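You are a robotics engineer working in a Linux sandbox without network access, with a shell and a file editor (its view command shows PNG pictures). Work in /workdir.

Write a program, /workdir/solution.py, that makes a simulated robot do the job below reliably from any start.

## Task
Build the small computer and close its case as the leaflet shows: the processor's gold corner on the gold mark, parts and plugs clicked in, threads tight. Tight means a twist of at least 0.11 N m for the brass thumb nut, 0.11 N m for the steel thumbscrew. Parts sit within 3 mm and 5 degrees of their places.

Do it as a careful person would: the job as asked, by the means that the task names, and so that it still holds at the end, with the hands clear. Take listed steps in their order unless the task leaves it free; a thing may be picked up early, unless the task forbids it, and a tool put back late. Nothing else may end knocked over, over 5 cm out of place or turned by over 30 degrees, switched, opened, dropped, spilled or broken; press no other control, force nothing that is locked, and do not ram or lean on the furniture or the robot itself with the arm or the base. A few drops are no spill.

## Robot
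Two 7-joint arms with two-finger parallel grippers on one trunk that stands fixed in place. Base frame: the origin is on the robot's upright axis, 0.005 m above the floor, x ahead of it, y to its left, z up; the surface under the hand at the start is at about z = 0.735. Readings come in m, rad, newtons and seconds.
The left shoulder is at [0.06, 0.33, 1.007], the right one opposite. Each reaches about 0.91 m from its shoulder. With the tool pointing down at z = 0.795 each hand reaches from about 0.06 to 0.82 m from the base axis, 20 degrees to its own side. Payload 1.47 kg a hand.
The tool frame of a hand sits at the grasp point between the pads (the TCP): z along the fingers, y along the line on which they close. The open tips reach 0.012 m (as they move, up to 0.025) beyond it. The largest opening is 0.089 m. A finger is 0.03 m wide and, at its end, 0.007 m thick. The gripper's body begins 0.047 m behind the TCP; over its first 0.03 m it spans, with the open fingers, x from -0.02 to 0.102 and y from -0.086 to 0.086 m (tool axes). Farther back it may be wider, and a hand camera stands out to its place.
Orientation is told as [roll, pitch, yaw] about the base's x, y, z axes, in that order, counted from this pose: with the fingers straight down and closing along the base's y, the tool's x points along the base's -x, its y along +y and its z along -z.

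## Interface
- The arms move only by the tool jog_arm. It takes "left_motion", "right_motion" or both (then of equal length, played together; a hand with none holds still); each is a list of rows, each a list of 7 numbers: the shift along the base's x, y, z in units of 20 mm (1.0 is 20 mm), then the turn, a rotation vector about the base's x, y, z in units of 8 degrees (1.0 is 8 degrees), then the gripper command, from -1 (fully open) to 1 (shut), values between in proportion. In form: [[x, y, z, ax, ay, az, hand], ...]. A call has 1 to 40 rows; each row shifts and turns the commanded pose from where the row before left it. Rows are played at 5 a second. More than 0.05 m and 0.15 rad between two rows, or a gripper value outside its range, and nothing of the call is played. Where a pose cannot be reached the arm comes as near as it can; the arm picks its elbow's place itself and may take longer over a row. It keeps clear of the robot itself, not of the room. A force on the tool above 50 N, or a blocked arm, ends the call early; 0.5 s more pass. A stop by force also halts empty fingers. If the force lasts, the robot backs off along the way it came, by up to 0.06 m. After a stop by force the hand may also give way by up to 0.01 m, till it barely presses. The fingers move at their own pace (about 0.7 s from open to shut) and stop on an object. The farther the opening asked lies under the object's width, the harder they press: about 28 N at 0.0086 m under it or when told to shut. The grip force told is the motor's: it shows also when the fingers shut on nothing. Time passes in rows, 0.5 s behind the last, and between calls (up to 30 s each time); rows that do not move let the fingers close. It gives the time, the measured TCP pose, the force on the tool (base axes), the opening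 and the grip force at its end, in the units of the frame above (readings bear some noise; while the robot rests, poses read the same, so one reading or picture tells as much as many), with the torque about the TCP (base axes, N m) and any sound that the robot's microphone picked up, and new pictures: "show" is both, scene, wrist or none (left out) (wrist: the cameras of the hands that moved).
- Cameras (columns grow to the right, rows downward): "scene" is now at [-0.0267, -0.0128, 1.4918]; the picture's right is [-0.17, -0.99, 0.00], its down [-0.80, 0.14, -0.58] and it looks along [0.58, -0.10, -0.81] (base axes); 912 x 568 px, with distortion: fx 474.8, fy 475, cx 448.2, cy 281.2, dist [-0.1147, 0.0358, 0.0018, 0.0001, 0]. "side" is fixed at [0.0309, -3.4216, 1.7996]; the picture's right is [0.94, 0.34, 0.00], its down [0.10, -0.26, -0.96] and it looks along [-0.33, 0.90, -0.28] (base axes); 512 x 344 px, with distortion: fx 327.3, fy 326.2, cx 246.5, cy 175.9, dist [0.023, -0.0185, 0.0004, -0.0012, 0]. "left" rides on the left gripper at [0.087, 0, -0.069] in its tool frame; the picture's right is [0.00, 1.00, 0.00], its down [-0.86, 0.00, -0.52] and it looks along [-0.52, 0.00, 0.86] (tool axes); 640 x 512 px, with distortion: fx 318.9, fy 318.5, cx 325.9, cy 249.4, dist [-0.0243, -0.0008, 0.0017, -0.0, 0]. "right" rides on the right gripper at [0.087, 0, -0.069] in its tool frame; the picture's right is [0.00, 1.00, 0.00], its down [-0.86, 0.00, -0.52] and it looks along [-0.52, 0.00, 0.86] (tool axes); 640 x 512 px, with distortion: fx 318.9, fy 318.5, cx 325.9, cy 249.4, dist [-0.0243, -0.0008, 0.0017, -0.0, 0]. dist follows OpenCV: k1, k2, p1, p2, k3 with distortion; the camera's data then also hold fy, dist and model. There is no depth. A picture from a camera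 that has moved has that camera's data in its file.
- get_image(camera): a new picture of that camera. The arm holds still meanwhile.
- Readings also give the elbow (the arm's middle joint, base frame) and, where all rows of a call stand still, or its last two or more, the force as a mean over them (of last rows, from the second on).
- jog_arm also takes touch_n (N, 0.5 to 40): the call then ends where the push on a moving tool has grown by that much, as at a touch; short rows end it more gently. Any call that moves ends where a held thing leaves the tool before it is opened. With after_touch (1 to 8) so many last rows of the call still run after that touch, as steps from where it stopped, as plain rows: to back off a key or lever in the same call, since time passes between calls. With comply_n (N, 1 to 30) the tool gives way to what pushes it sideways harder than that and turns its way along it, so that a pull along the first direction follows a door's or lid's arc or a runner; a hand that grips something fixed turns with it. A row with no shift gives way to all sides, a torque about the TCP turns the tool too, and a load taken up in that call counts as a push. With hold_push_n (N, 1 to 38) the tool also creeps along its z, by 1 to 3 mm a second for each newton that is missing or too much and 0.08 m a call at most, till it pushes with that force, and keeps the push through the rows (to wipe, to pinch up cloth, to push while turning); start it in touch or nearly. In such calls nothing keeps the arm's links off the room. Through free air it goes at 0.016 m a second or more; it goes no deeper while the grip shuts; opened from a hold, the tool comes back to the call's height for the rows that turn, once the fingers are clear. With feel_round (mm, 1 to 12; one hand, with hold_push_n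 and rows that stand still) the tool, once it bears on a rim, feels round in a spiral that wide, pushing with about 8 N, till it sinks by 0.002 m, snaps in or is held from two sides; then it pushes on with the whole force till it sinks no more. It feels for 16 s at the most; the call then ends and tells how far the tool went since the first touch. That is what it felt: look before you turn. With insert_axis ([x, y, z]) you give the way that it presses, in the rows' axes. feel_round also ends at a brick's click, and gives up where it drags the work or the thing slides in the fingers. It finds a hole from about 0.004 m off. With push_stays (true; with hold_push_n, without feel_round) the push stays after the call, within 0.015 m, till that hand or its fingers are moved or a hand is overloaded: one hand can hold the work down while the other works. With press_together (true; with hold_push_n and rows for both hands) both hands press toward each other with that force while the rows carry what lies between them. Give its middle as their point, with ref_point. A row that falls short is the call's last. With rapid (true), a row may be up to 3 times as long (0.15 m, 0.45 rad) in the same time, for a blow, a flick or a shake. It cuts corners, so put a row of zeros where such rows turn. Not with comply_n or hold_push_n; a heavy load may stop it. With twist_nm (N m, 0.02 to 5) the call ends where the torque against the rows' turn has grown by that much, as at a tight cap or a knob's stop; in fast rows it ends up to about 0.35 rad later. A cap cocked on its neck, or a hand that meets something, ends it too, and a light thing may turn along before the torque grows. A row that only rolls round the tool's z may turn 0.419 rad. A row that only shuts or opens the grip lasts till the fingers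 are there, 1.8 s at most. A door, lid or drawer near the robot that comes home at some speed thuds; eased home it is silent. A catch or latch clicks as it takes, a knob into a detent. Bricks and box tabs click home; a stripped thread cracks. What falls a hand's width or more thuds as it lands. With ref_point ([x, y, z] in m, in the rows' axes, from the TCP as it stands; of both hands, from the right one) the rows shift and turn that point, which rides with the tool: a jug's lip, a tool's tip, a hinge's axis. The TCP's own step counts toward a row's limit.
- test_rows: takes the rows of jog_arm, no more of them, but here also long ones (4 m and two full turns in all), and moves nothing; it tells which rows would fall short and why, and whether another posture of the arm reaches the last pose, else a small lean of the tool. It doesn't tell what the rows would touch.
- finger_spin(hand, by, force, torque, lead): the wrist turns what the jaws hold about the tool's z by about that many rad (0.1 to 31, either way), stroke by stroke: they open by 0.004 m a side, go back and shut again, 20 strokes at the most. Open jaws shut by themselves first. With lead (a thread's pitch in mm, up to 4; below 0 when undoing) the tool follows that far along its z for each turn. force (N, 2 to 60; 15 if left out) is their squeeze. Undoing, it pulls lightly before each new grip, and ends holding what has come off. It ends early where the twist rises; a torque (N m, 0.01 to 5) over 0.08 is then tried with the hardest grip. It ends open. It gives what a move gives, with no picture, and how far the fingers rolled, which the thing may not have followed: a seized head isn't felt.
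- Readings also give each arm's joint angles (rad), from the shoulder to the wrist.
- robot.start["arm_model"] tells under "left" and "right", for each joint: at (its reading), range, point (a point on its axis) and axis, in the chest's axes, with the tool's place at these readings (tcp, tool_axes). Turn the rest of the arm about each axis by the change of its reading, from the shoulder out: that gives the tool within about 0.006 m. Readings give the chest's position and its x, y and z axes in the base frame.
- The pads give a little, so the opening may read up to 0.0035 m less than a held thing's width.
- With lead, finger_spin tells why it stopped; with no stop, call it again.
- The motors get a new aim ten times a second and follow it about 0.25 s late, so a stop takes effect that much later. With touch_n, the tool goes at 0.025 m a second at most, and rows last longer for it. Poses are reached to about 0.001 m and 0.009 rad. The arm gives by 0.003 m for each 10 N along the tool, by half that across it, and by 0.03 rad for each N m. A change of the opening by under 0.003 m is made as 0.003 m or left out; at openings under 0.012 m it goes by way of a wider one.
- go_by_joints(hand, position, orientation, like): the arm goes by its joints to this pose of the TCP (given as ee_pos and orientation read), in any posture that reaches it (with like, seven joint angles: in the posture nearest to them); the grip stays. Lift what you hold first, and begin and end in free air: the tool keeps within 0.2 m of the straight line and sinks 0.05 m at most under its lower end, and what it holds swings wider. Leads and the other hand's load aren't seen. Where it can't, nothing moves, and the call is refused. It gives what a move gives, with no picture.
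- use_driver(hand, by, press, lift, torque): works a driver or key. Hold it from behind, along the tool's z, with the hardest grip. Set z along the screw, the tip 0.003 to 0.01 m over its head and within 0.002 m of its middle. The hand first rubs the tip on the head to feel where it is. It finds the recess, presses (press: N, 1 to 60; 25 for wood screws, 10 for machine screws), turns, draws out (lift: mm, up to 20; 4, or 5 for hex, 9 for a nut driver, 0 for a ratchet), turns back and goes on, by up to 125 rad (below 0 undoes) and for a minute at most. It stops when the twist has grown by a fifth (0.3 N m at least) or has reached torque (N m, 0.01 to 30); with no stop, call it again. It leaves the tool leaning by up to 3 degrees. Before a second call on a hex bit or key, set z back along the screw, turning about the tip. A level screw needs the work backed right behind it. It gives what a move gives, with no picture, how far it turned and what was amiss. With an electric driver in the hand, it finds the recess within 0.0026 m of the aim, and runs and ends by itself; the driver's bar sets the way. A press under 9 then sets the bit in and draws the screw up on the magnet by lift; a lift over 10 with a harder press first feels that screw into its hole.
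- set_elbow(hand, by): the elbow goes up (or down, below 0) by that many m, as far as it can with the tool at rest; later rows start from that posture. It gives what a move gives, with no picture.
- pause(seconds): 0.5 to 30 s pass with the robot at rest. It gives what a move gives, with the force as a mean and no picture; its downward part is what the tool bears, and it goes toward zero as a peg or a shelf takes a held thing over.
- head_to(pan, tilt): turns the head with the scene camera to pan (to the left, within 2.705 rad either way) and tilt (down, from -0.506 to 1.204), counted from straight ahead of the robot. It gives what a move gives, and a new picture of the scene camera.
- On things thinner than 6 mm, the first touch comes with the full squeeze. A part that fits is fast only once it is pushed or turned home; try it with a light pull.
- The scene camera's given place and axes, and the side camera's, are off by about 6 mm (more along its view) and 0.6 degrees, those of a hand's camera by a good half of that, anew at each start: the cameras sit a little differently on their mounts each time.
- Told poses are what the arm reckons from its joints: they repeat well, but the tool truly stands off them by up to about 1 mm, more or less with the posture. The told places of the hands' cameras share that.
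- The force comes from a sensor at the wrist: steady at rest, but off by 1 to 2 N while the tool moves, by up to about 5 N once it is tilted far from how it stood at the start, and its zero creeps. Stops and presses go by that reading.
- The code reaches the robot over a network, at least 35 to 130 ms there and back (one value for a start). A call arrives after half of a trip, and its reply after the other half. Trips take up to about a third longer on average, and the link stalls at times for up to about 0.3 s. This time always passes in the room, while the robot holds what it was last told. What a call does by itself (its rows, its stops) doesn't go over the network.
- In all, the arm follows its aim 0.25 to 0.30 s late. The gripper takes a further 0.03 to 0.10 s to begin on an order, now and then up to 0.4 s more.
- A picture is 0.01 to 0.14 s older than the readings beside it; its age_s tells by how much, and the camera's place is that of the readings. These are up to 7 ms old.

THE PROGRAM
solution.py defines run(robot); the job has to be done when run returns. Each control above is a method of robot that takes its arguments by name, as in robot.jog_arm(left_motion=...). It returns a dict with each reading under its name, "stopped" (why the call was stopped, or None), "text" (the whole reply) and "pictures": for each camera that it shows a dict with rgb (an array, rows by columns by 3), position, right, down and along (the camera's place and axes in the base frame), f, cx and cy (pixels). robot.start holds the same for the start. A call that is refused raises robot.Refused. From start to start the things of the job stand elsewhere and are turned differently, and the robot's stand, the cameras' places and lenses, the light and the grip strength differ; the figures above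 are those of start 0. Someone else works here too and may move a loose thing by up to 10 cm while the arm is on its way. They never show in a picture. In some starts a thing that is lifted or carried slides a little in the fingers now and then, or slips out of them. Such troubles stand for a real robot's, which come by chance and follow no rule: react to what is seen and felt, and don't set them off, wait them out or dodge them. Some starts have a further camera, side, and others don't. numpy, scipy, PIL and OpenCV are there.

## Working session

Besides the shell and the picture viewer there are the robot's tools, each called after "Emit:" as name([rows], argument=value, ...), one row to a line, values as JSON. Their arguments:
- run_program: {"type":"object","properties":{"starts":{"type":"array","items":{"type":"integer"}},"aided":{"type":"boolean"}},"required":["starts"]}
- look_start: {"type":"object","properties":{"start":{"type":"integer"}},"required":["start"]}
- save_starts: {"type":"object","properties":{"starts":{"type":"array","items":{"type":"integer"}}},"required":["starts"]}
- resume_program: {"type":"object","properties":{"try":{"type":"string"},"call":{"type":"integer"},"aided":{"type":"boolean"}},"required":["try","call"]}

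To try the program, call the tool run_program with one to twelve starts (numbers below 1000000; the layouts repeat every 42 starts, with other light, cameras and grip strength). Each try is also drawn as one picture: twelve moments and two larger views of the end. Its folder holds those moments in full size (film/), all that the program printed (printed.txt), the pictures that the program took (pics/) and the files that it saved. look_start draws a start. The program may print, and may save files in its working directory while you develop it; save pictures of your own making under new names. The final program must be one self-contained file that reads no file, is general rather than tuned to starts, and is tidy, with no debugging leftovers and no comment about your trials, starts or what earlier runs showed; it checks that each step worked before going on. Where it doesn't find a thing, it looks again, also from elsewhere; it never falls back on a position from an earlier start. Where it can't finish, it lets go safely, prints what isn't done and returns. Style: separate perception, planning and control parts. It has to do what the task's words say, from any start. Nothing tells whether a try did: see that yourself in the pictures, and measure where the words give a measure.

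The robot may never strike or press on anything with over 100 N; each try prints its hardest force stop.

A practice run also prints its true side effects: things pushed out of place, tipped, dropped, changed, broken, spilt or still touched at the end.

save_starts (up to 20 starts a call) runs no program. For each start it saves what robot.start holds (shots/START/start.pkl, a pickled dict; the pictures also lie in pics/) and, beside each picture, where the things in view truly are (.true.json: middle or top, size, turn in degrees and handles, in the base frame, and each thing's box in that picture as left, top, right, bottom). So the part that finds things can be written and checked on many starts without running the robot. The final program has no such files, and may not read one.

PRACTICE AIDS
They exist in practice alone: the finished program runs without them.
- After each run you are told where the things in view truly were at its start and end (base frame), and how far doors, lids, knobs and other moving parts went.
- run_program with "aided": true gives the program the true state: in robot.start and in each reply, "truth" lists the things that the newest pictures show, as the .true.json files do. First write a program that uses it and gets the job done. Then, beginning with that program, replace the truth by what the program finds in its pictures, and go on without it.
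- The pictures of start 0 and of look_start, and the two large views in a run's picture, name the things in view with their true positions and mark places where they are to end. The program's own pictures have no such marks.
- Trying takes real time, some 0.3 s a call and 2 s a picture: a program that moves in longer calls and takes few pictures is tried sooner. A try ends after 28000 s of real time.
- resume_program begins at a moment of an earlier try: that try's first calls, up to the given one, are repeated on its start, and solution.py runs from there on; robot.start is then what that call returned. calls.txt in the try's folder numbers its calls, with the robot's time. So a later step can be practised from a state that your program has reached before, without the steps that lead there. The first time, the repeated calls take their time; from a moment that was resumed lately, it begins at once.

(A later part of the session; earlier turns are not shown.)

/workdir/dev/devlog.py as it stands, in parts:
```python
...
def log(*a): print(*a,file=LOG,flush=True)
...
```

View /tmp/m.png

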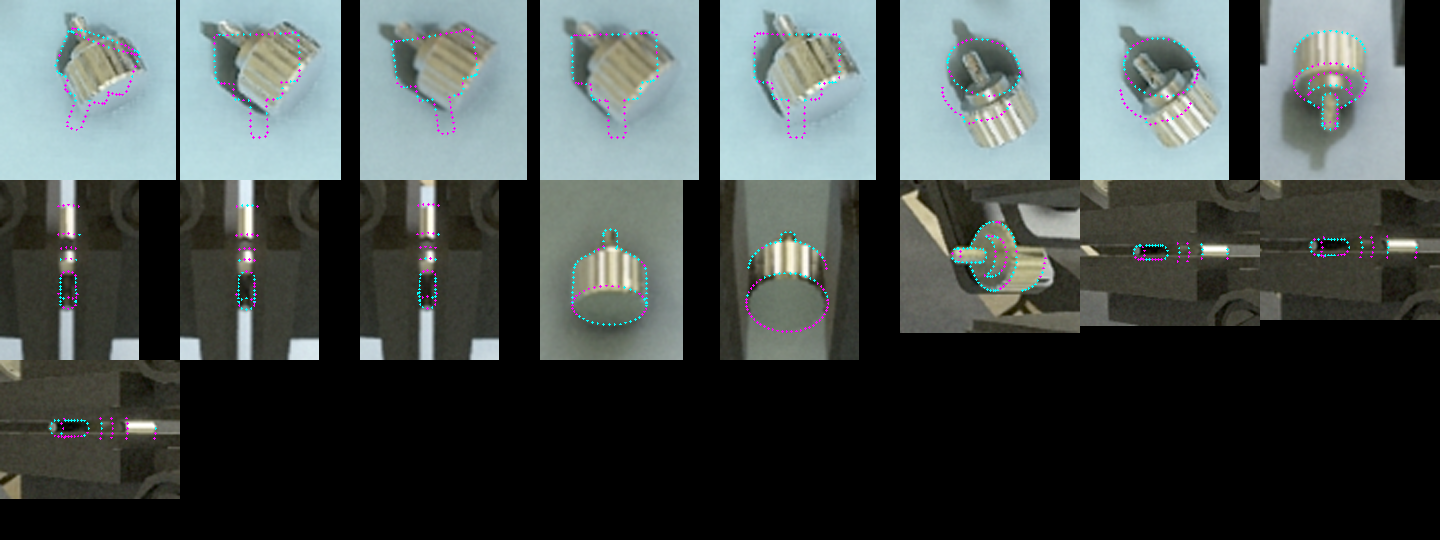

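```bash
cd /workdir; python3 - <<'P'
import glob,re,collections
D=collections.defaultdict(list)
for f in sorted(glob.glob('runs/01[3-7]*/log.txt')):
    L=[l for l in open(f) if not l.startswith('      #')]
    for a,b in zip(L,L[1:]):
        m=re.match(r'\s+follow (.*) near ([\d.]+) far ([\d.]+) c ([-\d.]+) n (\d+)',b)
        if a.startswith('  pick') and m: D[m[1].split()[-1]].append(max(float(m[2]),float(m[3])))
for k,v in D.items(): print(k,sorted(v))
P
cat src/e_detect.py; sed -n '/^class Edges/,$p' src/d_vision.py
```

```text
tray [0.47, 0.56, 0.57, 0.58, 0.59, 0.61, 0.64, 0.66, 0.67, 0.68, 0.68, 0.69, 0.69, 0.7, 0.71, 0.73, 0.73, 0.76, 0.76, 0.78, 0.81, 0.81, 0.81, 0.82, 0.84]
cooler [0.52, 0.56, 0.61, 0.64, 0.64, 0.65]
nut [0.6, 0.62, 0.68, 0.69, 0.69, 0.71, 0.71, 0.75, 0.78, 0.81, 0.82, 0.83, 0.84, 0.88]
cell [0.65, 0.75, 0.8, 0.85, 0.91, 0.96]
sink [0.61, 0.65, 0.69, 0.69]
holder [0.11, 0.31, 0.31, 0.31, 0.32, 0.32, 0.32, 0.32, 0.32, 0.32, 0.33, 0.33, 0.35, 0.35, 0.37, 0.38, 0.38, 0.39, 0.39, 0.39, 0.4, 0.4, 0.41, 0.41, 0.42, 0.42, 0.42, 0.42, 0.43, 0.43, 0.44, 0.44, 0.48, 0.49, 0.49, 0.49, 0.52, 0.53, 0.54, 0.56, 0.56, 0.56, 0.58, 0.58, 0.6, 0.61, 0.61, 0.62, 0.65, 0.68, 0.7]
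fan [0.67, 0.68, 0.71, 0.73, 0.77, 0.77, 0.78, 0.78, 0.78, 0.83, 0.88, 0.89, 0.9, 0.91, 0.92, 0.93, 0.93]
plug [0.0, 0.11, 0.26, 0.37, 0.41, 0.41, 0.43, 0.43, 0.45, 0.47, 0.47, 0.5, 0.52, 0.54, 0.57, 0.57, 0.57, 0.59, 0.59, 0.59, 0.6, 0.6, 0.61, 0.63, 0.75, 0.76, 0.76, 0.76, 0.76, 0.76, 0.77, 0.77, 0.77, 0.78, 0.79, 0.79, 0.8, 0.8, 0.8, 0.81, 0.82, 0.83, 0.84]
hood [0.53, 0.54, 0.64, 0.68, 0.73, 0.81, 0.9, 0.91]
thumbscrew [0.32, 0.33, 0.34, 0.38, 0.39, 0.4, 0.43, 0.45, 0.45, 0.49, 0.5, 0.5, 0.51, 0.51, 0.53, 0.56, 0.56, 0.57, 0.6, 0.71, 0.74]
disk [0.69, 0.75, 0.82]
processor [0.76, 0.76, 0.78]
def likeness(rgb, colour):
    """How well pixels agree with a colour (0 to 1), allowing for shade and a colour cast."""
    apart = np.log((np.asarray(rgb, np.float32) + 15) / (np.asarray(colour, np.float32) + 15))
    shade = apart @ LUMA
    leeway = (0.04 + 0.4 * np.var(np.log(np.add(colour, 15)), -1)).astype(np.float32)
    return np.exp(-((apart * apart) @ LUMA - shade * shade) / leeway - ((shade + 0.15) / 0.75) ** 2)


def kinship(rgb, shape):
    """How much more pixels look like a shape than like the bench."""
    return np.max([likeness(rgb, colour) for colour in np.unique(shape.colour[shape.hard], axis=0)], 0) - likeness(rgb, BENCH_BLUE)


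def colour_agreement(placed, views, scenery):
    """How well the pictures show a placed shape's colours where it should be in sight."""
    random = np.random.default_rng(0)
    volume = np.prod(placed.half + MM, 1)
    solids = random.choice(len(placed), 80, p=volume / volume.sum())
    points = placed.centre[solids] + np.einsum("nij,nj->ni", placed.R[solids], placed.half[solids] * random.uniform(-0.8, 0.8, (80, 3)))
    agreement = [np.zeros(1)]
    for view in views:
        index, pixels = Shape.join([placed, scenery, view.blinds]).cast(view.eye, unit(points - view.eye))[1], view.project(points)
        seen = view.shows(pixels) & (index >= 0) & (index < len(placed))
        if seen.any():
            agreement.append(likeness(view.sample(pixels[None, seen])[0], placed.colour[index[seen]]))
    return np.concatenate(agreement).mean()


def clearest_views(views, placed, scenery, count=4):
    """The views that show the most of a placed shape."""
    corners = placed.bounds().corners()
    points = 0.6 * corners + 0.4 * corners.mean(0)

    def worth(view):
        depth = np.linalg.norm(points - view.eye, axis=1)
        free = Shape.join([scenery, view.blinds]).cast(view.eye, unit(points - view.eye))[0] > depth - 0.01
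        return np.mean(free * view.shows(view.project(points)) / depth)

    ranked = sorted(((worth(view), i) for i, view in enumerate(views)), reverse=True)
    return [views[i] for value, i in ranked[:count] if value > 0]


def colour_spots(shape, radius, grid, views, hiding, count):
    """The points of an even, level grid at which a round patch of a shape's colours stands out most from the bench."""
    total, weight = np.zeros((2, *grid.shape[:2]))
    for view in views:
        clear = np.ones(view.rgb.shape[:2], np.uint8)
        for corners in Shape.join([view.blinds, hiding]).corners().reshape(-1, 8, 3):
            if np.mean(apply(inverse(view.T), corners)[:, 2]) > 0.012:
                cv2.fillConvexPoly(clear, cv2.convexHull(view.project(corners).astype(np.int32)), 0)
        pixels = view.project(grid).astype(np.float32)
        seen = cv2.remap(cv2.erode(clear, np.ones((3, 3))), pixels, None, cv2.INTER_NEAREST) > 0
        rgb, steep = cv2.remap(view.rgb, pixels, None, cv2.INTER_LINEAR)[seen], unit(view.eye - grid[seen])[:, 2] ** 8
        total[seen] += steep * kinship(rgb, shape)
        weight[seen] += steep
    cells = radius / np.linalg.norm(grid[0, 1] - grid[0, 0])
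    value, seen = total / (weight + 1e-6), (weight > 1e-4).astype(float)
    around = ndimage.uniform_filter(value, int(6 * cells)) / (ndimage.uniform_filter(seen, int(6 * cells)) + 1e-6)
    score = ndimage.gaussian_filter((value - around) * seen, 0.6 * cells, mode="constant")
    is_peak = (score == ndimage.maximum_filter(score, int(3 * cells))) & (score > 0.05)
    log("  spots", [((p[:2] * 1e3).astype(int).tolist(), round(s, 2)) for s, p in sorted(zip(score[is_peak], grid[is_peak]), key=lambda a: -a[0])[:count]])  #DEV
    return grid[is_peak][np.argsort(-score[is_peak])[:count]]


def edge_field(rgb, shape, blur):
    """For each pixel: the doubled direction across the edge there, and the way toward a shape's colours."""
    logs = np.log(rgb.astype(np.float32) + 15)
    dx, dy = (cv2.Sobel(logs, cv2.CV_32F, *order, scale=1 / 8) for order in ((1, 0), (0, 1)))
    xx, yy, xy = (cv2.GaussianBlur(product @ LUMA, (0, 0), 0.6) for product in (dx * dx, dy * dy, dx * dy))
    energy = xx + yy + 0.06 ** 2
    directions = np.dstack([(xx - yy) / energy, 2 * xy / energy, *np.gradient(4 * kinship(rgb, shape))[::-1]]).astype(np.float32)
    return cv2.GaussianBlur(directions, (0, 0), blur) - cv2.GaussianBlur(directions, (0, 0), 4 * blur)


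def sweep(shape, guess, reach, leeway, views, scenery):
    """The best score and pose among all level shifts (up to reach) and turns (up to leeway degrees) of a shape."""
    placed = shape.at(guess)
    middle, radius = placed.bounds().centre[0], np.linalg.norm(placed.bounds().half[0, :2])
    chosen = clearest_views(views, placed, scenery, 4 if radius > 0.1 else 2)
    pixel = min((np.linalg.norm(view.eye - middle) / view.K[0, 0] for view in chosen), default=MM)
    step = max(1.5 * pixel, reach / 25, min(radius / 15, 0.003))
    ticks = np.linspace(-reach, reach, 1 + 2 * int(np.ceil(reach / step)))
    offsets, placed = np.array([(x, y, 0) for x in ticks for y in ticks]), placed[placed.radius > radius / 25]
    fields, best = [], (0.0, guess)
    for view in chosen:
        around = np.maximum(view.project(middle + Shape.CORNERS * (placed.bounds().radius[0] + reach + 5 * step)), 0).astype(int)
        window = np.s_[around[:, 1].min():around[:, 1].max() + 9, around[:, 0].min():around[:, 0].max() + 9]
        fields.append(np.zeros((*view.rgb.shape[:2], 4), np.float32))
        fields[-1][window] = edge_field(view.rgb[window], shape, 0.4 * step / pixel)
    for heading in np.arange(15 - leeway, leeway, 30) * DEG:
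        turned = shift(*middle) @ turn(Z * heading) @ shift(*-middle)
        edges = [Edges(view, placed.at(turned), scenery, 2 + 0.15 * radius / pixel) for view in chosen]
        edges = [(e, field) for e, field in zip(edges, fields) if len(e.points)]
        count = int(np.ceil(30 * DEG * radius / step / 1.2))
        for angle in ((np.arange(count) + 0.5) / count - 0.5) * 30 * DEG:
            further, score = shift(*middle) @ turn(Z * angle) @ shift(*-middle), np.zeros(len(offsets))
            for e, field in edges:
                pixels = e.view.project(offsets[:, None] + apply(further, e.points)).astype(np.float32)
                across = np.arctan2(e.normal[:, 1], e.normal[:, 0]) - angle
                expected = np.c_[e.weight * np.cos(2 * across), e.weight * np.sin(2 * across),
                                 e.inward * np.cos(across), e.inward * np.sin(across)].astype(np.float32)
                score += cv2.remap(field, pixels, None, cv2.INTER_LINEAR).reshape(len(offsets), -1) @ expected.ravel()
            score /= 20 + sum(e.weight.sum() for e, _ in edges)
            if score.max() > best[0]:
                best = score.max(), shift(*offsets[score.argmax()]) @ further @ turned @ guess
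    return sweep(shape, best[1], 0.025, 15, views, scenery) if reach > 0.08 else best


def fan_likeness(T, view, scenery):
    """How well a view shows the fan's four struts and its seven twisted blades where a pose has them."""
    eye = apply(inverse(T), view.eye) / MM - 30 * Z
    side = np.sign(eye[0])
    angle, radius = np.meshgrid(np.linspace(0, 2 * np.pi, 112, endpoint=False), np.arange(14.5, 27, 1.5))
    face = np.dstack([np.full_like(angle, 12.5 * side), radius * np.cos(angle), radius * np.sin(angle)])
    points = apply(T, (face + 30 * Z) * MM)
    solid = Shape.join([FAN.at(T), scenery, view.blinds]).cast(view.eye, unit(points - view.eye).reshape(-1, 3))[1].reshape(angle.shape)
    seen = (solid > 0) & (solid < len(FAN)) & view.shows(view.project(points))
    x, y, z = (eye + np.multiply.outer((np.linspace(-9, 7.5, 12) - eye[0]) / (12.5 * side - eye[0]), face - eye)).transpose(3, 1, 2, 0)
    out = np.hypot(y, z) - 20
    clear = seen & (out.min(2) > -7) & (np.abs(face[..., 1:]).min(2) > 3.5)
    if clear.sum() < 50:
        return 0.0
    red, _, blue = np.log(view.sample(view.project(points)) + 15).transpose(2, 0, 1)
    struts = np.mean(((red - ndimage.uniform_filter1d(red, 16, axis=1, mode="wrap") - 0.3) * seen)[:, ::28]) * side
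    swirl = np.unwrap(np.arctan2(z, y)) / DEG - 1.4 - (2.37 - 0.059 * out + 0.024 * x) * x + (1.11 + 0.168 * out) * out
    on_blade = np.any((np.diff(swirl // (360 / 7)) != 0) & (out[..., 1:] < 7.2), 2)[clear]
    tint = (blue - red)[clear] - (blue - red)[clear].mean()
    return unit(eye)[0] ** 2 * (struts + on_blade @ np.tanh(tint / (tint.std() + 0.01)) / seen.size)
class Edges:
    """The edges of a placed shape that one view shows, with the change of colour expected across each."""
    STEP = 0.5

    def __init__(self, view, shape, scenery, spacing):
        eye, focal = view.eye, view.K[0, 0]
        points, tangents, owners = shape.outline(eye, spacing / focal)
        keep = view.shows(view.project(points)) & (np.abs(np.sum(unit(points - eye) * tangents, 1)) < 0.95)
        points, tangents, owners = points[keep], tangents[keep], owners[keep]
        depth = np.linalg.norm(points - eye, axis=1)
        rays = unit(points - eye)
        across = unit(np.cross(rays, tangents))
        world = Shape.join([shape, scenery, view.blinds])
        distance, index, normal = (a.reshape(2, len(points), *a.shape[1:]) for a in
                                   world.cast(eye, np.concatenate([rays + s * across / focal for s in (-0.2, 0.2)])))
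        colour = world.colour[index] * (0.62 + 0.38 * normal[..., 2:])
        contrast = 2 * (colour[1] - colour[0]) / (colour.sum(0) + 40) * (index.min(0) >= 0)[:, None]
        keep = ((distance.min(0) > depth * (1 - 3 / focal)) & (index == owners).any(0)
                & ((np.abs(contrast).max(1) > 0.15) | (np.sum(normal[0] * normal[1], 1) < 0.5)))
        self.view, self.points, self.owners, self.contrast = view, points[keep], owners[keep], contrast[keep]
        self.inward = np.diff((index[:, keep] < len(shape)).astype(int), axis=0)[0]
        self.pixels = view.project(self.points)
        self.along = unit(view.project(self.points + tangents[keep] * 1e-4) - self.pixels)
        self.normal = self.along[:, ::-1] * (1, -1)
        gain = np.sum((view.project(self.points + across[keep] * 1e-4) - self.pixels) * self.normal, 1) / 1e-4
        self.normal *= np.sign(gain)[:, None]
        self.pull = across[keep] * np.abs(gain)[:, None]
        self.weight = np.clip(np.abs(self.contrast).max(1) / 0.6, 0.35, 1)

    def jacobian(self, T):
        """Pixels that each edge moves across itself for a shift and turn of the shape in its own frame."""
        pull = self.pull @ T[:3, :3]
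        return np.c_[pull, np.cross(apply(inverse(T), self.points), pull)]

    def response(self, reach):
        """How much the picture looks like each edge at offsets of up to `reach` pixels across it."""
        count = int(reach / self.STEP) + 1
        if not len(self.points):
            return np.zeros((0, 2 * count - 1), np.float32)
        line = self.pixels[:, None] + self.normal[:, None] * (np.arange(-count, count + 1) * self.STEP)[:, None]
        profile = self.view.sample(np.concatenate([line + s * self.along[:, None] for s in (-1, 0, 1)], 1))
        profile = profile.reshape(len(line), 3, -1, 3).mean(1)
        slope = (profile[:, 2:] - profile[:, :-2]) / (profile.mean(1, keepdims=True) + 20)
        light, expected = slope @ LUMA, self.contrast @ LUMA
        light = np.where(np.abs(expected)[:, None] > 0.55, np.maximum(light * np.sign(expected)[:, None], 0), 0.7 * np.abs(light))
        tint = self.contrast - self.contrast.mean(1, keepdims=True)
        tint /= np.maximum(np.linalg.norm(tint, axis=1, keepdims=True), 0.25)
        return np.maximum(light + np.einsum("nsc,nc->ns", slope, tint), 0).astype(np.float32)


def twisted(T, twist):
    return rigid(T @ pose(turn(twist[3:])[:3, :3], twist[:3]))


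def twist_between(A, B):
    D = inverse(A) @ B
    return np.r_[D[:3, 3], rotvec_of(D)]


def freedom(T, shifts, turns, frame=None):
    """How far a pose may be off (mm along, degrees about a frame's axes), as twists in its own frame."""
    local = inverse(T) @ (shift(*T[:3, 3]) if frame is None else frame)
    axes, origin = local[:3, :3].T, local[:3, 3]
    twists = np.block([[axes, np.zeros((3, 3))], [np.cross(origin, axes), axes]])
    sizes = np.r_[np.broadcast_to(shifts, 3) * MM, np.broadcast_to(turns, 3) * DEG]
    return (twists * sizes[:, None])[sizes > 0]


def peaks(response):
    """Offsets (pixels) and strengths (0 to 1) of the local maxima in rows of edge responses."""
    before, here, after = response[:, :-2], response[:, 1:-1], response[:, 2:]
    is_peak = (here > before) & (here >= after)
    nudge = np.clip((after - before) / (2 * np.maximum(2 * here - before - after, 1e-6)), -0.5, 0.5)
    offsets = (np.arange(here.shape[1]) - here.shape[1] // 2 + nudge) * Edges.STEP
    return offsets, is_peak * here ** 2 / (here ** 2 + 0.05 ** 2)


@dataclass
class Fit:
    """A fitted pose; support is the share of the expected edges that the pictures show in place."""
    T: np.ndarray
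    support: float = 0.0
    count: int = 0
    covariance: np.ndarray = None
    colour: float = 0.0

    @property
    def merit(self):
        return self.support * (0.3 + self.colour) * min(1, self.count / 80)


def search_edges(edges, T, free, tries):
    """The offsets (in units of the freedom, up to two) at which the edges best meet the pictures."""
    J = np.concatenate([e.jacobian(T) for e in edges]) @ free.T
    weight = np.concatenate([e.weight for e in edges])
    sway = np.sqrt(np.mean(J ** 2, 0))
    reach = float(np.clip(2.2 * np.linalg.norm(J, axis=1).max(), 4, 45))
    response = np.concatenate([e.response(reach) for e in edges])
    thin = slice(None, None, 1 + len(J) // 400)
    J, weight, response = J[thin].astype(np.float32), weight[thin].astype(np.float32), response[thin]
    response = response / (response + 0.08)
    response -= 0.6 * ndimage.uniform_filter1d(response, 17, axis=1)
    rows, random = np.arange(len(J)) * response.shape[1], np.random.default_rng(0)
    offsets = np.vstack([np.zeros(len(free)), random.uniform(-2, 2, (2500, len(free)))])
    mesh = (np.prod(np.maximum(4 * sway, 1)) / len(offsets)) ** (1 / max(1, np.sum(4 * sway > 1)))
    for blur in (max(mesh, 1), max(mesh / 2, 0.7), max(mesh / 4, 0.4)):
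        table = ndimage.maximum_filter1d(response, 1 + 2 * int(blur), axis=1).ravel()
        cells = np.clip(offsets.astype(np.float32) @ J.T / Edges.STEP + response.shape[1] / 2, 0, response.shape[1] - 1)
        ranked, best = offsets[np.argsort(-(table[cells.astype(np.int32) + rows] @ weight))[:200]], []
        while len(ranked) and len(best) < 6:
            best.append(ranked[0])
            ranked = ranked[np.linalg.norm((ranked - ranked[0]) * sway, axis=1) > max(1.2, blur)]
        scatter = random.normal(size=(150 * len(best), len(free))) * np.minimum(0.7 * blur / (sway + 1e-6), 0.7)
        offsets = np.vstack([best, np.clip(np.repeat(best, 150, 0) + scatter, -2.3, 2.3)])
    return best[:tries]


def settle_edges(edges, T, free, offset, reach):
    """Robust least squares from an offset: the step to take, the support and the step's covariance."""
    J = np.concatenate([e.jacobian(T) for e in edges]) @ free.T
    weight = np.concatenate([e.weight for e in edges])
    places, strength = peaks(np.concatenate([e.response(reach) for e in edges]))
    step, rows = np.zeros(len(free)), np.arange(len(J))
    for width in np.geomspace(reach / 2.5, 0.6, 6):
        pull = strength / (1 + ((places - (J @ step)[:, None]) / width) ** 2) ** 2
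        nearest = pull.argmax(1)
        weighted = J.T * (pull[rows, nearest] * weight) * 2
        information = weighted @ J + np.eye(len(free))
        step = np.linalg.solve(information, weighted @ places[rows, nearest] - offset)
    met = strength * np.exp(-((places - (J @ step)[:, None]) / 0.9) ** 4)
    return step, met.max(1) @ weight / weight.sum(), np.linalg.inv(information)


def fit_shape(shape, guess, free, views, scenery, spacing=4.0, tries=1):
    """The pose near a guess, within the given freedom, at which the shape's edges meet the pictures."""
    def edges_at(offset):
        T = twisted(guess, offset @ free)
        edges = [Edges(view, shape.at(T), scenery, spacing) for view in views]
        return T, edges, sum(len(e.points) for e in edges)

    best = Fit(guess)
    T, edges, count = edges_at(np.zeros(len(free)))
    if count < 10:
        return best
    for offset in search_edges(edges, T, free, tries) if tries else [np.zeros(len(free))]:
        for reach in (5, 3):
            T, edges, count = edges_at(offset)
            if count < 10:
                break
            step, support, covariance = settle_edges(edges, T, free, offset, reach)
            offset = offset + step
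        else:
            if support > best.support:
                best = Fit(twisted(guess, offset @ free), support, count, free.T @ covariance @ free)
    return best
```

```bash
cd /workdir && wc src/*.py && cat src/s_skills.py src/t_job.py
```

```text
   116    430   3224 src/a_geometry.py
   146    905   7572 src/b_solids.py
    34    329   1944 src/c0_gripper.py
   102    997   6965 src/c1_shapes.py
   121   1223   8318 src/c2_parts.py
   209   1368  11045 src/d_vision.py
   128   1064   8463 src/e_detect.py
   202   1583  13334 src/f_scene.py
    90    700   5506 src/k_kinematics.py
   127    870   7400 src/m_paths.py
   310   2355  19237 src/n_grasps.py
   153    719   6947 src/r_hand.py
   469   2723  25139 src/s_skills.py
    28     98    978 src/t_job.py
  2235  15364 126072 total
LEEWAY = 1.8 * MM  # how well the height of a held part is known
TIGHT = 0.16       # N m
LEAST_STROKES, MOST_STROKES = 6, 60
CASE_GRIP, CASE_DRAW = pinch((-112, -25, 19), -Z, X, 2)[0], 0.037
CELL_ROLLS = [20 * DEG] * 22  # the round cell clicks in only one way up


class Builder:
    """The skills of the two hands. Each one checks its result and raises Failed if that is amiss."""

    def __init__(self, robot):
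        readings = dict(robot.start)
        self.hands = [Hand(robot, side, readings) for side in ("left", "right")]
        self.scene = Scene(parts_in_order())
        self.planner = Planner(self.scene, self.hands)
        self.search_distances = itertools.cycle((0.38, 0.3, 0.5))
        self.case_drawn = False

    def look(self, hand):
        return hand.look(self.planner.partner(hand))

    def look_at_case(self, *hands):
        """A view by each hand, with the arms' errors taken out by the look of the case."""
        views = [self.look(hand) for hand in hands]
        for hand, view, change in zip(hands, views, self.scene.anchor(views)):
            hand.correct(change)
            view.correct(change)
        return views

    def rise(self, hand):
        """Lifts a hand until it is clear of everything."""
        clear = self.planner.way_up(hand)
        if gap(clear, hand.aim)[0] > 0:
            hand.glide(clear, rest=0)

    def go(self, hand, *poses):
        """Brings a hand to the first pose from above, in a posture that suits the later ones too."""
        self.rise(hand)
        partner = self.planner.partner(hand)
        for making_way in ([], [hand]) if partner.part else ([], [partner], [hand, partner]):
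            for other in making_way:
                self.park(other)
            route = self.planner.route(hand, poses)
            if route:
                break
        else:
            self.planner.failures.append((hand, poses[:2][-1]))
            raise Failed(f"the {hand.side} arm has no free way")
        hand.swing(*route)
        if gap(hand.aim, poses[0])[0] > 0.003:
            hand.glide(poses[0])

    def carry(self, hand, goal, then):
        """Takes the held part to a goal, from where the tool will go on through other poses."""
        self.park(self.planner.partner(hand))
        way = self.planner.carrying(hand.part, hand.part.T, goal)
        if not way:
            return self.go(hand, goal @ hand.grip.T, *then)
        hand.glide(*(T @ hand.grip.T for T in way), pace=0.08, **({} if hand.part.meeting is None else {"touch_n": 7}))

    def is_parked(self, hand):
        return gap(hand.T, self.planner.parking(hand))[0] < 0.03

    def park(self, hand):
        if not self.is_parked(hand):
            self.rise(hand)
            hand.swing(*self.planner.route(hand, [self.planner.parking(hand)]) or ())

    def view_from(self, hand, target, sights):
        """A view from the first of some sights that the hand gets to, in a list that is empty if it gets to none."""
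        self.rise(hand)
        route = self.planner.route_to_see(hand, target, sights)
        hand.swing(*route)
        return [self.look(hand)] if route else []

    def view_from_above(self, hand, target, distance):
        sights = [(bearing(180, tilt), distance + further, [bearing(side)])
                  for further in (0, 0.06) for tilt in (0, 15, 30) for side in (0, -50, 50)]
        return self.view_from(hand, target, sights)

    def view_bench(self, hand, distance=0.45):
        """Views of the hand's half of the bench."""
        self.park(self.planner.partner(hand))
        self.rise(hand)
        hand.set_opening(0)
        inner, outer = (0.1, 0.4) if hand.side == "left" else (-0.16, -0.42)
        return [view for x, y in ((-0.17, outer), (0.14, outer), (0.19, inner), (-0.17, inner))
                for view in self.view_from_above(hand, apply(self.scene.case.T, (x, y, 0)), distance)]

    def view_case(self, hand):
        """Views of the case from all sides."""
        yaw, side, views = yaw_of(self.scene.case.T) / DEG, 1 if hand.side == "left" else -1, []
        for azimuth, tilt, toward in ((180, 30, 60), (90, 30, 0), (0, 15, 0), (-90, 15, -90), (150, 30, -135)):
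            sights = [(bearing(yaw + side * azimuth, tilt * share), distance, [bearing(yaw + side * toward * share)])
                      for share in (1, 0.6) for distance in (0.27, 0.31, 0.35, 0.39)]
            views += self.view_from(hand, apply(self.scene.case.T, (0, 0.02, 0.02)), sights)
        return views

    def survey(self):
        """Finds the case, calibrates both cameras on it and finds everything else."""
        left, scene = self.hands[0], self.scene
        self.park(self.hands[1])
        left.set_opening(0)
        if not any(scene.find_case(self.view_from_above(left, np.array((x, y, BENCH_HEIGHT)), 0.45))
                   for x, y in ((0.52, 0.05), (0.6, -0.05), (0.42, 0), (0.55, 0.15))):
            raise Failed("the case was not found")
        bench_views, case_views = [], []
        for hand in self.hands:
            bench_views += self.view_bench(hand)
            case_views += self.view_case(hand)
        if not scene.calibrate(case_views + bench_views):
            raise Failed("the cameras could not be calibrated")
        views = bench_views + case_views
        if not scene.find_fixtures(views):
            views += [view for hand in self.hands for view in self.view_bench(hand, 0.55)]
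            if not scene.find_fixtures(views):
                raise Failed("the hood or a holder was not found")
        for part in sorted(scene.parts, key=lambda part: -np.prod(part.bounds.half)):
            if part.T is None:
                scene.find_loose(part, views)

    def view_round(self, part, distance):
        """Views from above on either side of the place of a part, by the nearer hand."""
        point, distance = np.r_[apply(part.T, part.middle)[:2], self.scene.level], distance + part.size
        hand = self.hands[int(point[1] < 0)]
        self.park(self.planner.partner(hand))
        self.rise(hand)
        hand.set_opening(0)
        return [view for y in (-0.2, 0.2) for view in self.view_from_above(hand, point + distance * np.array((-0.1, y, 0)), distance)]

    def search(self, part):
        """Looks for a part that is not where it was thought to be: round that place, then all over the bench."""
        part.home, part.origin = part.home or part.origin, None
        scene, holder, views = self.scene, self.scene.holder_of(part), []
        if part.T is not None:
            views = self.view_round(part, 0.33)
            if part is scene.hood or holder not in (None, scene.case):
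                if scene.find_near(holder or part, [(holder or part).T], 90, views) and scene.follow_resting(part, views):
                    part.astray = False
                    return
            if scene.find_loose(part, views) > SURE_MERIT:
                return
        distance = next(self.search_distances)
        views += [view for hand in self.hands for view in self.view_bench(hand, distance)]
        merit = scene.find_loose(part, views)
        if LEAST_MERIT < merit < SURE_MERIT:
            merit = scene.find_loose(part, views + self.view_round(part, 0.24))
        part.astray = merit < LEAST_MERIT
        if part.astray:
            raise Failed(f"the {part.name} was not found")

    def grasp(self, stance, part):
        """Goes in along the fingers, shuts them and checks that they hold the part."""
        hand, T = stance.hand, stance.tool(part.T)
        hand.glide(stance.tool(part.T, 0.035), rest=0)
        if hand.touch((T - hand.aim)[:3, 3], 6, 0.02) and gap(hand.T, T)[0] > 0.003:
            hand.glide(stance.tool(part.T, APPROACH))
            self.planner.failures.append((hand, T))
            raise Failed("the fingers met something")
        hand.set_opening(0)
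        if not max(-0.004, MM - stance.grip.width) < hand.width - stance.grip.width < 0.002:
            hand.set_opening(stance.opening)
            hand.glide(stance.tool(part.T, APPROACH))
            self.planner.failures.append((hand, T))
            raise Failed("the fingers missed it")
        centred = twist_between(T, hand.T) * (1, 0, 1, 0, 1, 0)
        hand.part, hand.grip = part, Grip(twisted(stance.grip.T, centred), stance.grip.width)
        part.origin, part.home = part.home, None

    def lift(self, hand, height):
        """Lifts the held part with a light pull, and lets it go if it does not come."""
        part, low = hand.part, hand.aim
        if hand.jog([shift(z=height) @ low], touch_n=14)["stopped"]:
            hand.jog([low], pace=0.03)
            hand.let_go(min(hand.width + 0.008, WIDEST))
            self.withdraw(hand, part)
            raise Failed(f"the {part.name} is caught")

    def pick(self, part, plan):
        """Picks a part up after a close look, in the stance that `plan` gives; tells that stance."""
        for _ in range(4):
            if part.T is None or part.astray:
                self.search(part)
            stance, planned = plan(), part.T
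            if stance is None:
                part.astray = True
                raise Failed(f"the fingers have no room to take the {part.name}")
            hand, T = stance.hand, stance.tool(part.T)
            log("  pick", hand.side, [*part.grips, *part.spare_grips, stance.grip].index(stance.grip), "cost %.2f width %.1f open %.1f" % (stance.cost, stance.grip.width * 1e3, stance.opening * 1e3), pp(T))  #DEV
            self.rise(hand)
            hand.set_opening(stance.opening)
            self.go(hand, backward(T, APPROACH), T, *stance.later)
            part.astray = not self.scene.follow_resting(part, [self.look(hand)])
            if not part.astray and np.all(np.less(gap(planned, part.T), (0.004, 0.15))):
                self.grasp(stance, part)
                self.lift(hand, 0.01 if stance.later else 0.03)
                return stance
        raise Failed(f"it could not be told where the {part.name} lies")

    def lay_down(self, hand):
        """Lowers the held part until it touches, and lets it go."""
        hand.touch(-Z * 0.03, 2.5, 0.008)
        hand.let_go(min(hand.grip.width + 0.014, WIDEST))
        hand.glide(backward(hand.aim, APPROACH), pace=0.05)

    def set_aside(self, hand):
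        """Lays the held part down in a free place on the bench."""
        self.rise(hand)
        part, T = hand.part, self.planner.free_place(hand)
        if T is None:
            raise Failed(f"there is no free place for the {part.name}")
        log("  set aside", pp(T))  #DEV
        self.go(hand, shift(z=0.015) @ T, T)
        self.lay_down(hand)
        part.astray, part.origin = True, None

    def draw_case(self):
        """Slides the case a little toward the robot, by its front wall."""
        hand, case = self.hands[1], self.scene.case
        T, self.case_drawn = case.T @ CASE_GRIP.T, True
        log("  draw case")  #DEV
        self.rise(hand)
        hand.set_opening(0.014)
        self.go(hand, backward(T, 0.035), T)
        self.look_at_case(hand)
        if not hand.touch((T - hand.aim)[:3, 3], 6, 0.02):
            hand.set_opening(0)
            hand.jog([case.T @ shift(x=-CASE_DRAW) @ CASE_GRIP.T], pace=0.02)
            hand.ease()
            self.scene.move(case, case.T @ shift(x=(hand.T - T)[:3, 3] @ case.T[:3, 0]))
            hand.set_opening(0.014)
        hand.glide(backward(hand.aim, APPROACH))
        self.scene.follow(case, self.view_case(hand), (2, 2, 0), (0, 0, 0.7))

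    def make_room(self, part):
        """Moves the case or the hood if it stands too close to a part, and the screws if they would lie too close to the closed case."""
        scene, planner, hood = self.scene, self.planner, self.scene.hood
        for other in scene.parts[-2:] if part is hood else [part]:
            if other.T is None or other.astray:
                self.search(other)
            if scene.is_behind_case(other) and not (self.case_drawn or hood.seated) and planner.picking_cost(other, hood.T) > DESPERATE_COST:
                self.draw_case()
            if part is hood:
                cost = planner.picking_cost(other, scene.case.T @ hood.seat)
                if cost > SET_ASIDE_COST + 1 or cost > CRAMPED_COST and cost > planner.picking_cost(other, hood.T) + 1:
                    any_grip = dict.fromkeys(planner.costs_to_seat(other), 0)
                    self.set_aside(self.pick(other, lambda: planner.picking(other, any_grip)).hand)
            elif not hood.seated and hood.placed.distance(part.T[:3, 3]) < 0.12:
                if planner.picking_cost(part, hood.T) > max(CRAMPED_COST - 1, planner.picking_cost(part, shift(y=-1) @ hood.T) + 1):
                    stance = self.pick(hood, planner.hood_removal)
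                    self.park(planner.partner(stance.hand))
                    stance.hand.glide(*stance.later, pace=0.08)
                    self.lay_down(stance.hand)

    def see_held(self, hand, views):
        """Finds how the part sits in the fingers; the cell mirrors its surroundings and cannot be told there."""
        if hand.part.shape is not CELL and not self.scene.follow(hand.part, views, (1, 0.4, 1), (0.5, 2, 0.5), hand.T @ shift(z=0.015)):
            raise Failed("it is not in the fingers")
        hand.grip = Grip(inverse(hand.part.T) @ hand.T, hand.grip.width)

    def hand_over(self, giver, costs):
        """Passes the held part to the other hand, or sets it aside if that cannot take it."""
        part, taker = giver.part, self.planner.partner(giver)
        self.see_held(giver, [self.look(giver)])
        takings = sorted(self.planner.takings(part, giver, giver.grip, costs), key=lambda taking: taking.cost)[:6]
        meetings = [(*self.planner.meeting(giver, taking), taking) for taking in takings]
        meeting, cost, taking = min(meetings, key=lambda option: option[1] + option[2].cost, default=(None, np.inf, None))
        if not np.isfinite(cost):
            return self.set_aside(giver)
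        log("  hand over", (*part.grips, *part.spare_grips).index(taking.grip), "cost %.2f + %.2f" % (taking.cost, cost), pp(meeting @ giver.grip.T), pp(taking.tool(meeting)))  #DEV
        self.carry(giver, meeting, [meeting @ giver.grip.backed(APPROACH)])
        self.rise(taker)
        taker.set_opening(taking.opening)
        later = self.planner.carrying(part, part.T, self.scene.case.T @ part.seat)
        self.go(taker, taking.tool(part.T, 0.035) @ shift(z=-0.075), *map(taking.tool, [part.T, *later]))
        taker.glide(taking.tool(part.T, 0.035))
        if part.shape is not CELL and not self.scene.follow(part, [self.look(taker)], 1.2, 1.5):
            raise Failed("it was not seen between the hands")
        self.grasp(taking, part)
        giver.let_go(min(giver.grip.width + GIVING_SLACK, WIDEST))
        giver.jog([backward(giver.aim, 2 * APPROACH)])

    def line_up(self, hand, place):
        """Brings the held part close over its place in the case, as both cameras see it."""
        part, watcher = hand.part, self.planner.partner(hand)
        self.rise(watcher)
        watcher.set_opening(0)
        watcher.swing(*self.planner.route_to_watch(hand))
        log("  watch", "NOWATCH" * int(self.is_parked(watcher)))  #DEV
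        for _ in range(3):
            self.see_held(hand, self.look_at_case(hand, watcher))
            error = twist_between(self.scene.case.T @ place, part.T)
            log("  over seat", tw(self.scene.case.T @ place, part.T))  #DEV
            if np.hypot(*error[:2]) < 0.003 and np.linalg.norm(error[3:5]) < 3 * DEG:
                break
            hand.glide(shift(z=part.depth + HOVER) @ self.scene.case.T @ place @ hand.grip.T)
        hand.glide(shift(z=part.depth + 0.002) @ self.scene.case.T @ place @ hand.grip.T, pace=0.02, rest=2)

    def lower(self, hand, seat, zero):
        """Lowers the held part until it rests in its seat. Where it sticks it is wiggled ever wider; past the rim it is also pushed."""
        part, home = hand.part, seat @ hand.grip.T
        rim, floor = home[2, 3] + part.depth - LEEWAY, home[2, 3] + part.rest + LEEWAY
        lowest, free = np.inf, True
        for radius in np.array((0, 0.6, 1.2, 1.8, 2.6)) * MM:
            if radius:
                hand.wiggle(shift(z=(hand.T - home)[2, 3]) @ home, radius)
                free, lowest = hand.T[2, 3] < lowest - 0.8 * MM, min(lowest, hand.T[2, 3])
                log("  wiggled %.1f" % (radius * 1e3), tw(seat, part.T), hand._reading("moment"))  #DEV
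                hand.ease()
            if free and lowest > floor:
                hand.touch(Z * ((home - hand.T)[2, 3] - 0.003), 3, 0.006 + part.depth / 20)
                lowest = min(lowest, hand.T[2, 3])
                log("  down?", tw(seat, part.T))  #DEV
            if part.clicks and lowest < rim + MM * bool(radius):
                lowest = min(lowest, self.press(hand, zero, home[2, 3] - 0.002, 22))
            if hand.clicked or lowest < (floor if radius else min(rim, floor)) and radius >= MM * (part.meeting is not None):
                return
        hand.glide(shift(z=part.depth + HOVER) @ home, pace=0.03)
        raise Failed(f"the {part.name} did not go into its seat")

    def press(self, hand, zero, floor, most):
        """Presses down, harder step by step, until there is a click or the tool has sunk to a height; tells how low it got."""
        force = 7
        while force <= most and not hand.clicked and hand.T[2, 3] > floor:
            before = hand.T[2, 3]
            hand.bear_down(force, zero)
            log("    pressed", force, hand.force - zero, hand._reading("moment"), "sank %.1f" % ((before - hand.T[2, 3]) * 1e3), "over floor %.1f" % ((hand.T[2, 3] - floor) * 1e3), hand.clicked)  #DEV
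            force += 5 * (hand.T[2, 3] > before - 1.2 * MM)
        lowest = hand.T[2, 3]
        hand.ease()
        return lowest

    def roll(self, hand, seat, angle):
        """Turns the cell by an angle in its holder."""
        middle = seat @ shift(*hand.part.middle)
        upright = min((seat @ grip.T for grip in hand.part.grips[2:]), key=lambda T: gap(T, hand.T)[1])
        back, forth = (middle @ turn(X * side * angle / 2) @ inverse(middle) @ upright for side in (-1, 1))
        hand.set_opening(0.012)
        hand.glide(back, rest=0)
        if not hand.clicked:
            hand.set_opening(0)
            hand.glide(shift(z=0.004) @ back, shift(z=0.004) @ forth)

    def click_in(self, hand, seat, zero):
        """Presses the held part home and tells whether it clicked. If it did not, it must rest squarely in its seat."""
        part = hand.part
        for angle in itertools.takewhile(lambda _: not hand.clicked, [0] + CELL_ROLLS * (part.shape is CELL)):
            if angle:
                self.roll(hand, seat, angle)
            self.press(hand, zero, hand.T[2, 3] - 0.006, part.most)
        if not hand.clicked:
            part.T = resting = shift(z=part.rest) @ seat
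            self.see_held(hand, [self.look(each) for each in self.hands])
            if np.any(np.greater(gap(resting, part.T), (0.0025, 3.5 * DEG))):
                self.lift(hand, part.depth)
                raise Failed(f"the {part.name} stuck aslant in its seat")
        return hand.clicked

    def withdraw(self, hand, part):
        """Lifts the opened fingers off a part. A plug's lead may hang on them, so they first slide out from under it."""
        if part.meeting is None:
            return hand.glide(shift(z=0.04) @ hand.aim, pace=0.05)
        low = hand.aim
        for x, y in ((-20, 0), (-35, 0), (-35, -6), (10, 0), (-45, 0)):
            hand.jog([shift(*self.scene.case.T[:3, :3] @ (x, y, 3) * MM) @ low], touch_n=7)
            if not hand.touch(Z * 0.06, 4, 0.025):
                return
            hand.jog([shift(z=low[2, 3] - hand.aim[2, 3]) @ hand.aim], touch_n=7)
        raise Stuck("the lead is caught on the fingers")

    def press_home(self, part):
        """Clicks in a part that rests in its seat, with the finger tips on its top; tells whether it clicked."""
        stance = self.planner.pressing(part)
        if stance is None:
            return False
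        hand, T = stance.hand, stance.tool(self.scene.case.T @ part.seat)
        self.rise(hand)
        hand.set_opening(stance.grip.width)
        self.go(hand, shift(z=0.012) @ T, T)
        zero, hand.clicked = hand.force, False
        hand.touch(-Z * 0.015, 3, 0.01)
        log("  top at", tw(T, hand.T))  #DEV
        if (hand.T - T)[2, 3] < part.rest + 2 * LEEWAY:
            self.press(hand, zero, hand.T[2, 3] - 0.007, part.most)
        hand.glide(shift(z=0.03) @ hand.aim, pace=0.05)
        return hand.clicked

    def screw_down(self, hand, seat):
        """Starts the thread, then turns stroke by stroke with a new grip on its axis; tells whether it ran down and ended tight."""
        part, start, angles = hand.part, hand.part.T, np.linspace(0, STROKE, 15)
        self.park(self.planner.partner(hand))
        hand.jog([hand.loaded(start @ turn(-Z * angle) @ hand.grip.T, 3 * Z) for angle in angles])
        hand.ease()
        log("  started", tw(seat, part.T))  #DEV
        axes = [facing(seat[:3, 2], side * hand.T[:3, 0], seat[:3, 3]) for side in (1, -1)]
        axis, grip = min(itertools.product(axes, part.grips), key=lambda pair: gap(pair[0] @ pair[1].T, hand.T)[1] + 0.01 * pair[1].cost)
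        arc, stops = [axis @ turn(Z * angle) @ grip.T for angle in angles], []
        log("  centre by", tw(hand.T, arc[0]))  #DEV
        while len(stops) < MOST_STROKES and stops[-2:] != [True, True]:
            hand.set_opening(grip.width + 0.008)
            hand.glide(*(T for T in arc if gap(T, arc[-1])[1] < gap(hand.T, arc[-1])[1]), rest=0)
            hand.set_opening(0)
            m0 = hand._reading("moment")  #DEV
            stops.append(hand.jog(arc[-2::-1], rest=0, twist_nm=TIGHT)["short"])
            log("  stroke", len(stops), stops[-1], "turned %.2f" % gap(hand.T, arc[-1])[1], "F", hand.force, "M", m0, hand._reading("moment") - m0)  #DEV
        hand.let_go(grip.width + 0.008)
        return LEAST_STROKES < len(stops) < MOST_STROKES

    def check_seat(self, part, place):
        """Whether a part that was let go is seen to lie in its place."""
        views = self.look_at_case(*(hand for hand in self.hands if not self.is_parked(hand)))
        seat = part.T = self.scene.case.T @ place
        seen = self.scene.follow(part, views, 1, 1)
        log("  RESULT", part.name, tw(seat, part.T))  #DEV
        return seen and np.all(np.less(gap(seat, part.T), (0.0022, 3 * DEG)))

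    def put_in(self, stance):
        """Sets the held part into its seat, fastens it there and checks that."""
        hand, part, case = stance.hand, stance.hand.part, self.scene.case
        place = part.seat @ stance.twin
        log("  seat", "cost %.2f open %.1f" % (stance.cost, stance.opening * 1e3), pp(case.T @ place @ hand.grip.T))  #DEV
        self.carry(hand, shift(z=part.depth + HOVER) @ case.T @ place, [stance.tool(case.T @ part.seat), *stance.later])
        self.line_up(hand, place)
        seat, zero, hand.clicked = case.T @ place, hand.force, False
        self.lower(hand, seat, zero)
        log("  FELT", part.name, tw(seat, part.T))  #DEV
        part.seated = self.screw_down(hand, seat) if part.pitch else part.clicks and self.click_in(hand, seat, zero)
        hand.let_go(min(stance.opening, hand.grip.width + 0.012))
        self.withdraw(hand, part)
        in_place = self.check_seat(part, place)
        if not part.rest:
            part.seated = in_place
        elif part.clicks and not hand.clicked:
            part.seated = False
            part.seated = self.press_home(part)
        if not part.seated:
            raise Failed(f"the {part.name} is not fast in its seat")
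        part.home, part.T = ("case", place), case.T @ place
        self.planner.failures.clear()
        self.park(self.planner.partner(hand))

    def install(self, part):
        """Takes a part, from where it lies or from the hand that has it, to its seat."""
        for hand in self.hands:
            if hand.part:
                hand.set_opening(0)
                self.lift(hand, 0.01)
            if hand.part not in (None, part):
                self.set_aside(hand)
        if part.seated:
            return None
        if not any(hand.part for hand in self.hands):
            self.make_room(part)
        costs = self.planner.costs_to_seat(part)
        for _ in range(5):
            hand = next((hand for hand in self.hands if hand.part), None) or self.pick(part, lambda: self.planner.picking(part, costs)).hand
            stance = self.planner.seating(part, hand, hand.grip)
            if stance:
                return self.put_in(stance)
            self.hand_over(hand, costs)
        raise Failed(f"no grip was found that can seat the {part.name}")

    def stand_clear(self):
        """Lays down whatever is still held and takes both hands away."""
        for hand in self.hands:
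            if hand.part:
                self.set_aside(hand)
        for hand in self.hands:
            self.park(hand)
ATTEMPTS = 6


def persist(skill, *arguments):
    """Tries a skill until it works; if it never does, the last failure stands."""
    for attempts_left in reversed(range(ATTEMPTS)):
        try:
            return skill(*arguments)
        except Failed:
            log("FAILED", traceback.format_exc(0).strip())  #DEV
            if not attempts_left:
                raise


def run(robot):
    builder = Builder(robot)
    try:
        try:
            persist(builder.survey)
            for part in builder.scene.parts:
                persist(builder.install, part)
        except Failed as failure:
            print(f"Gave up, as {failure}.")
        persist(builder.stand_clear)
    except (Failed, Stuck) as failure:
        print(f"The hands stay where they are, as {failure}.")
    missing = [part.name for part in builder.scene.parts if not part.seated]
    print(f"Not done: {', '.join(missing)}." if missing else "The computer is built and its case is closed.")
```

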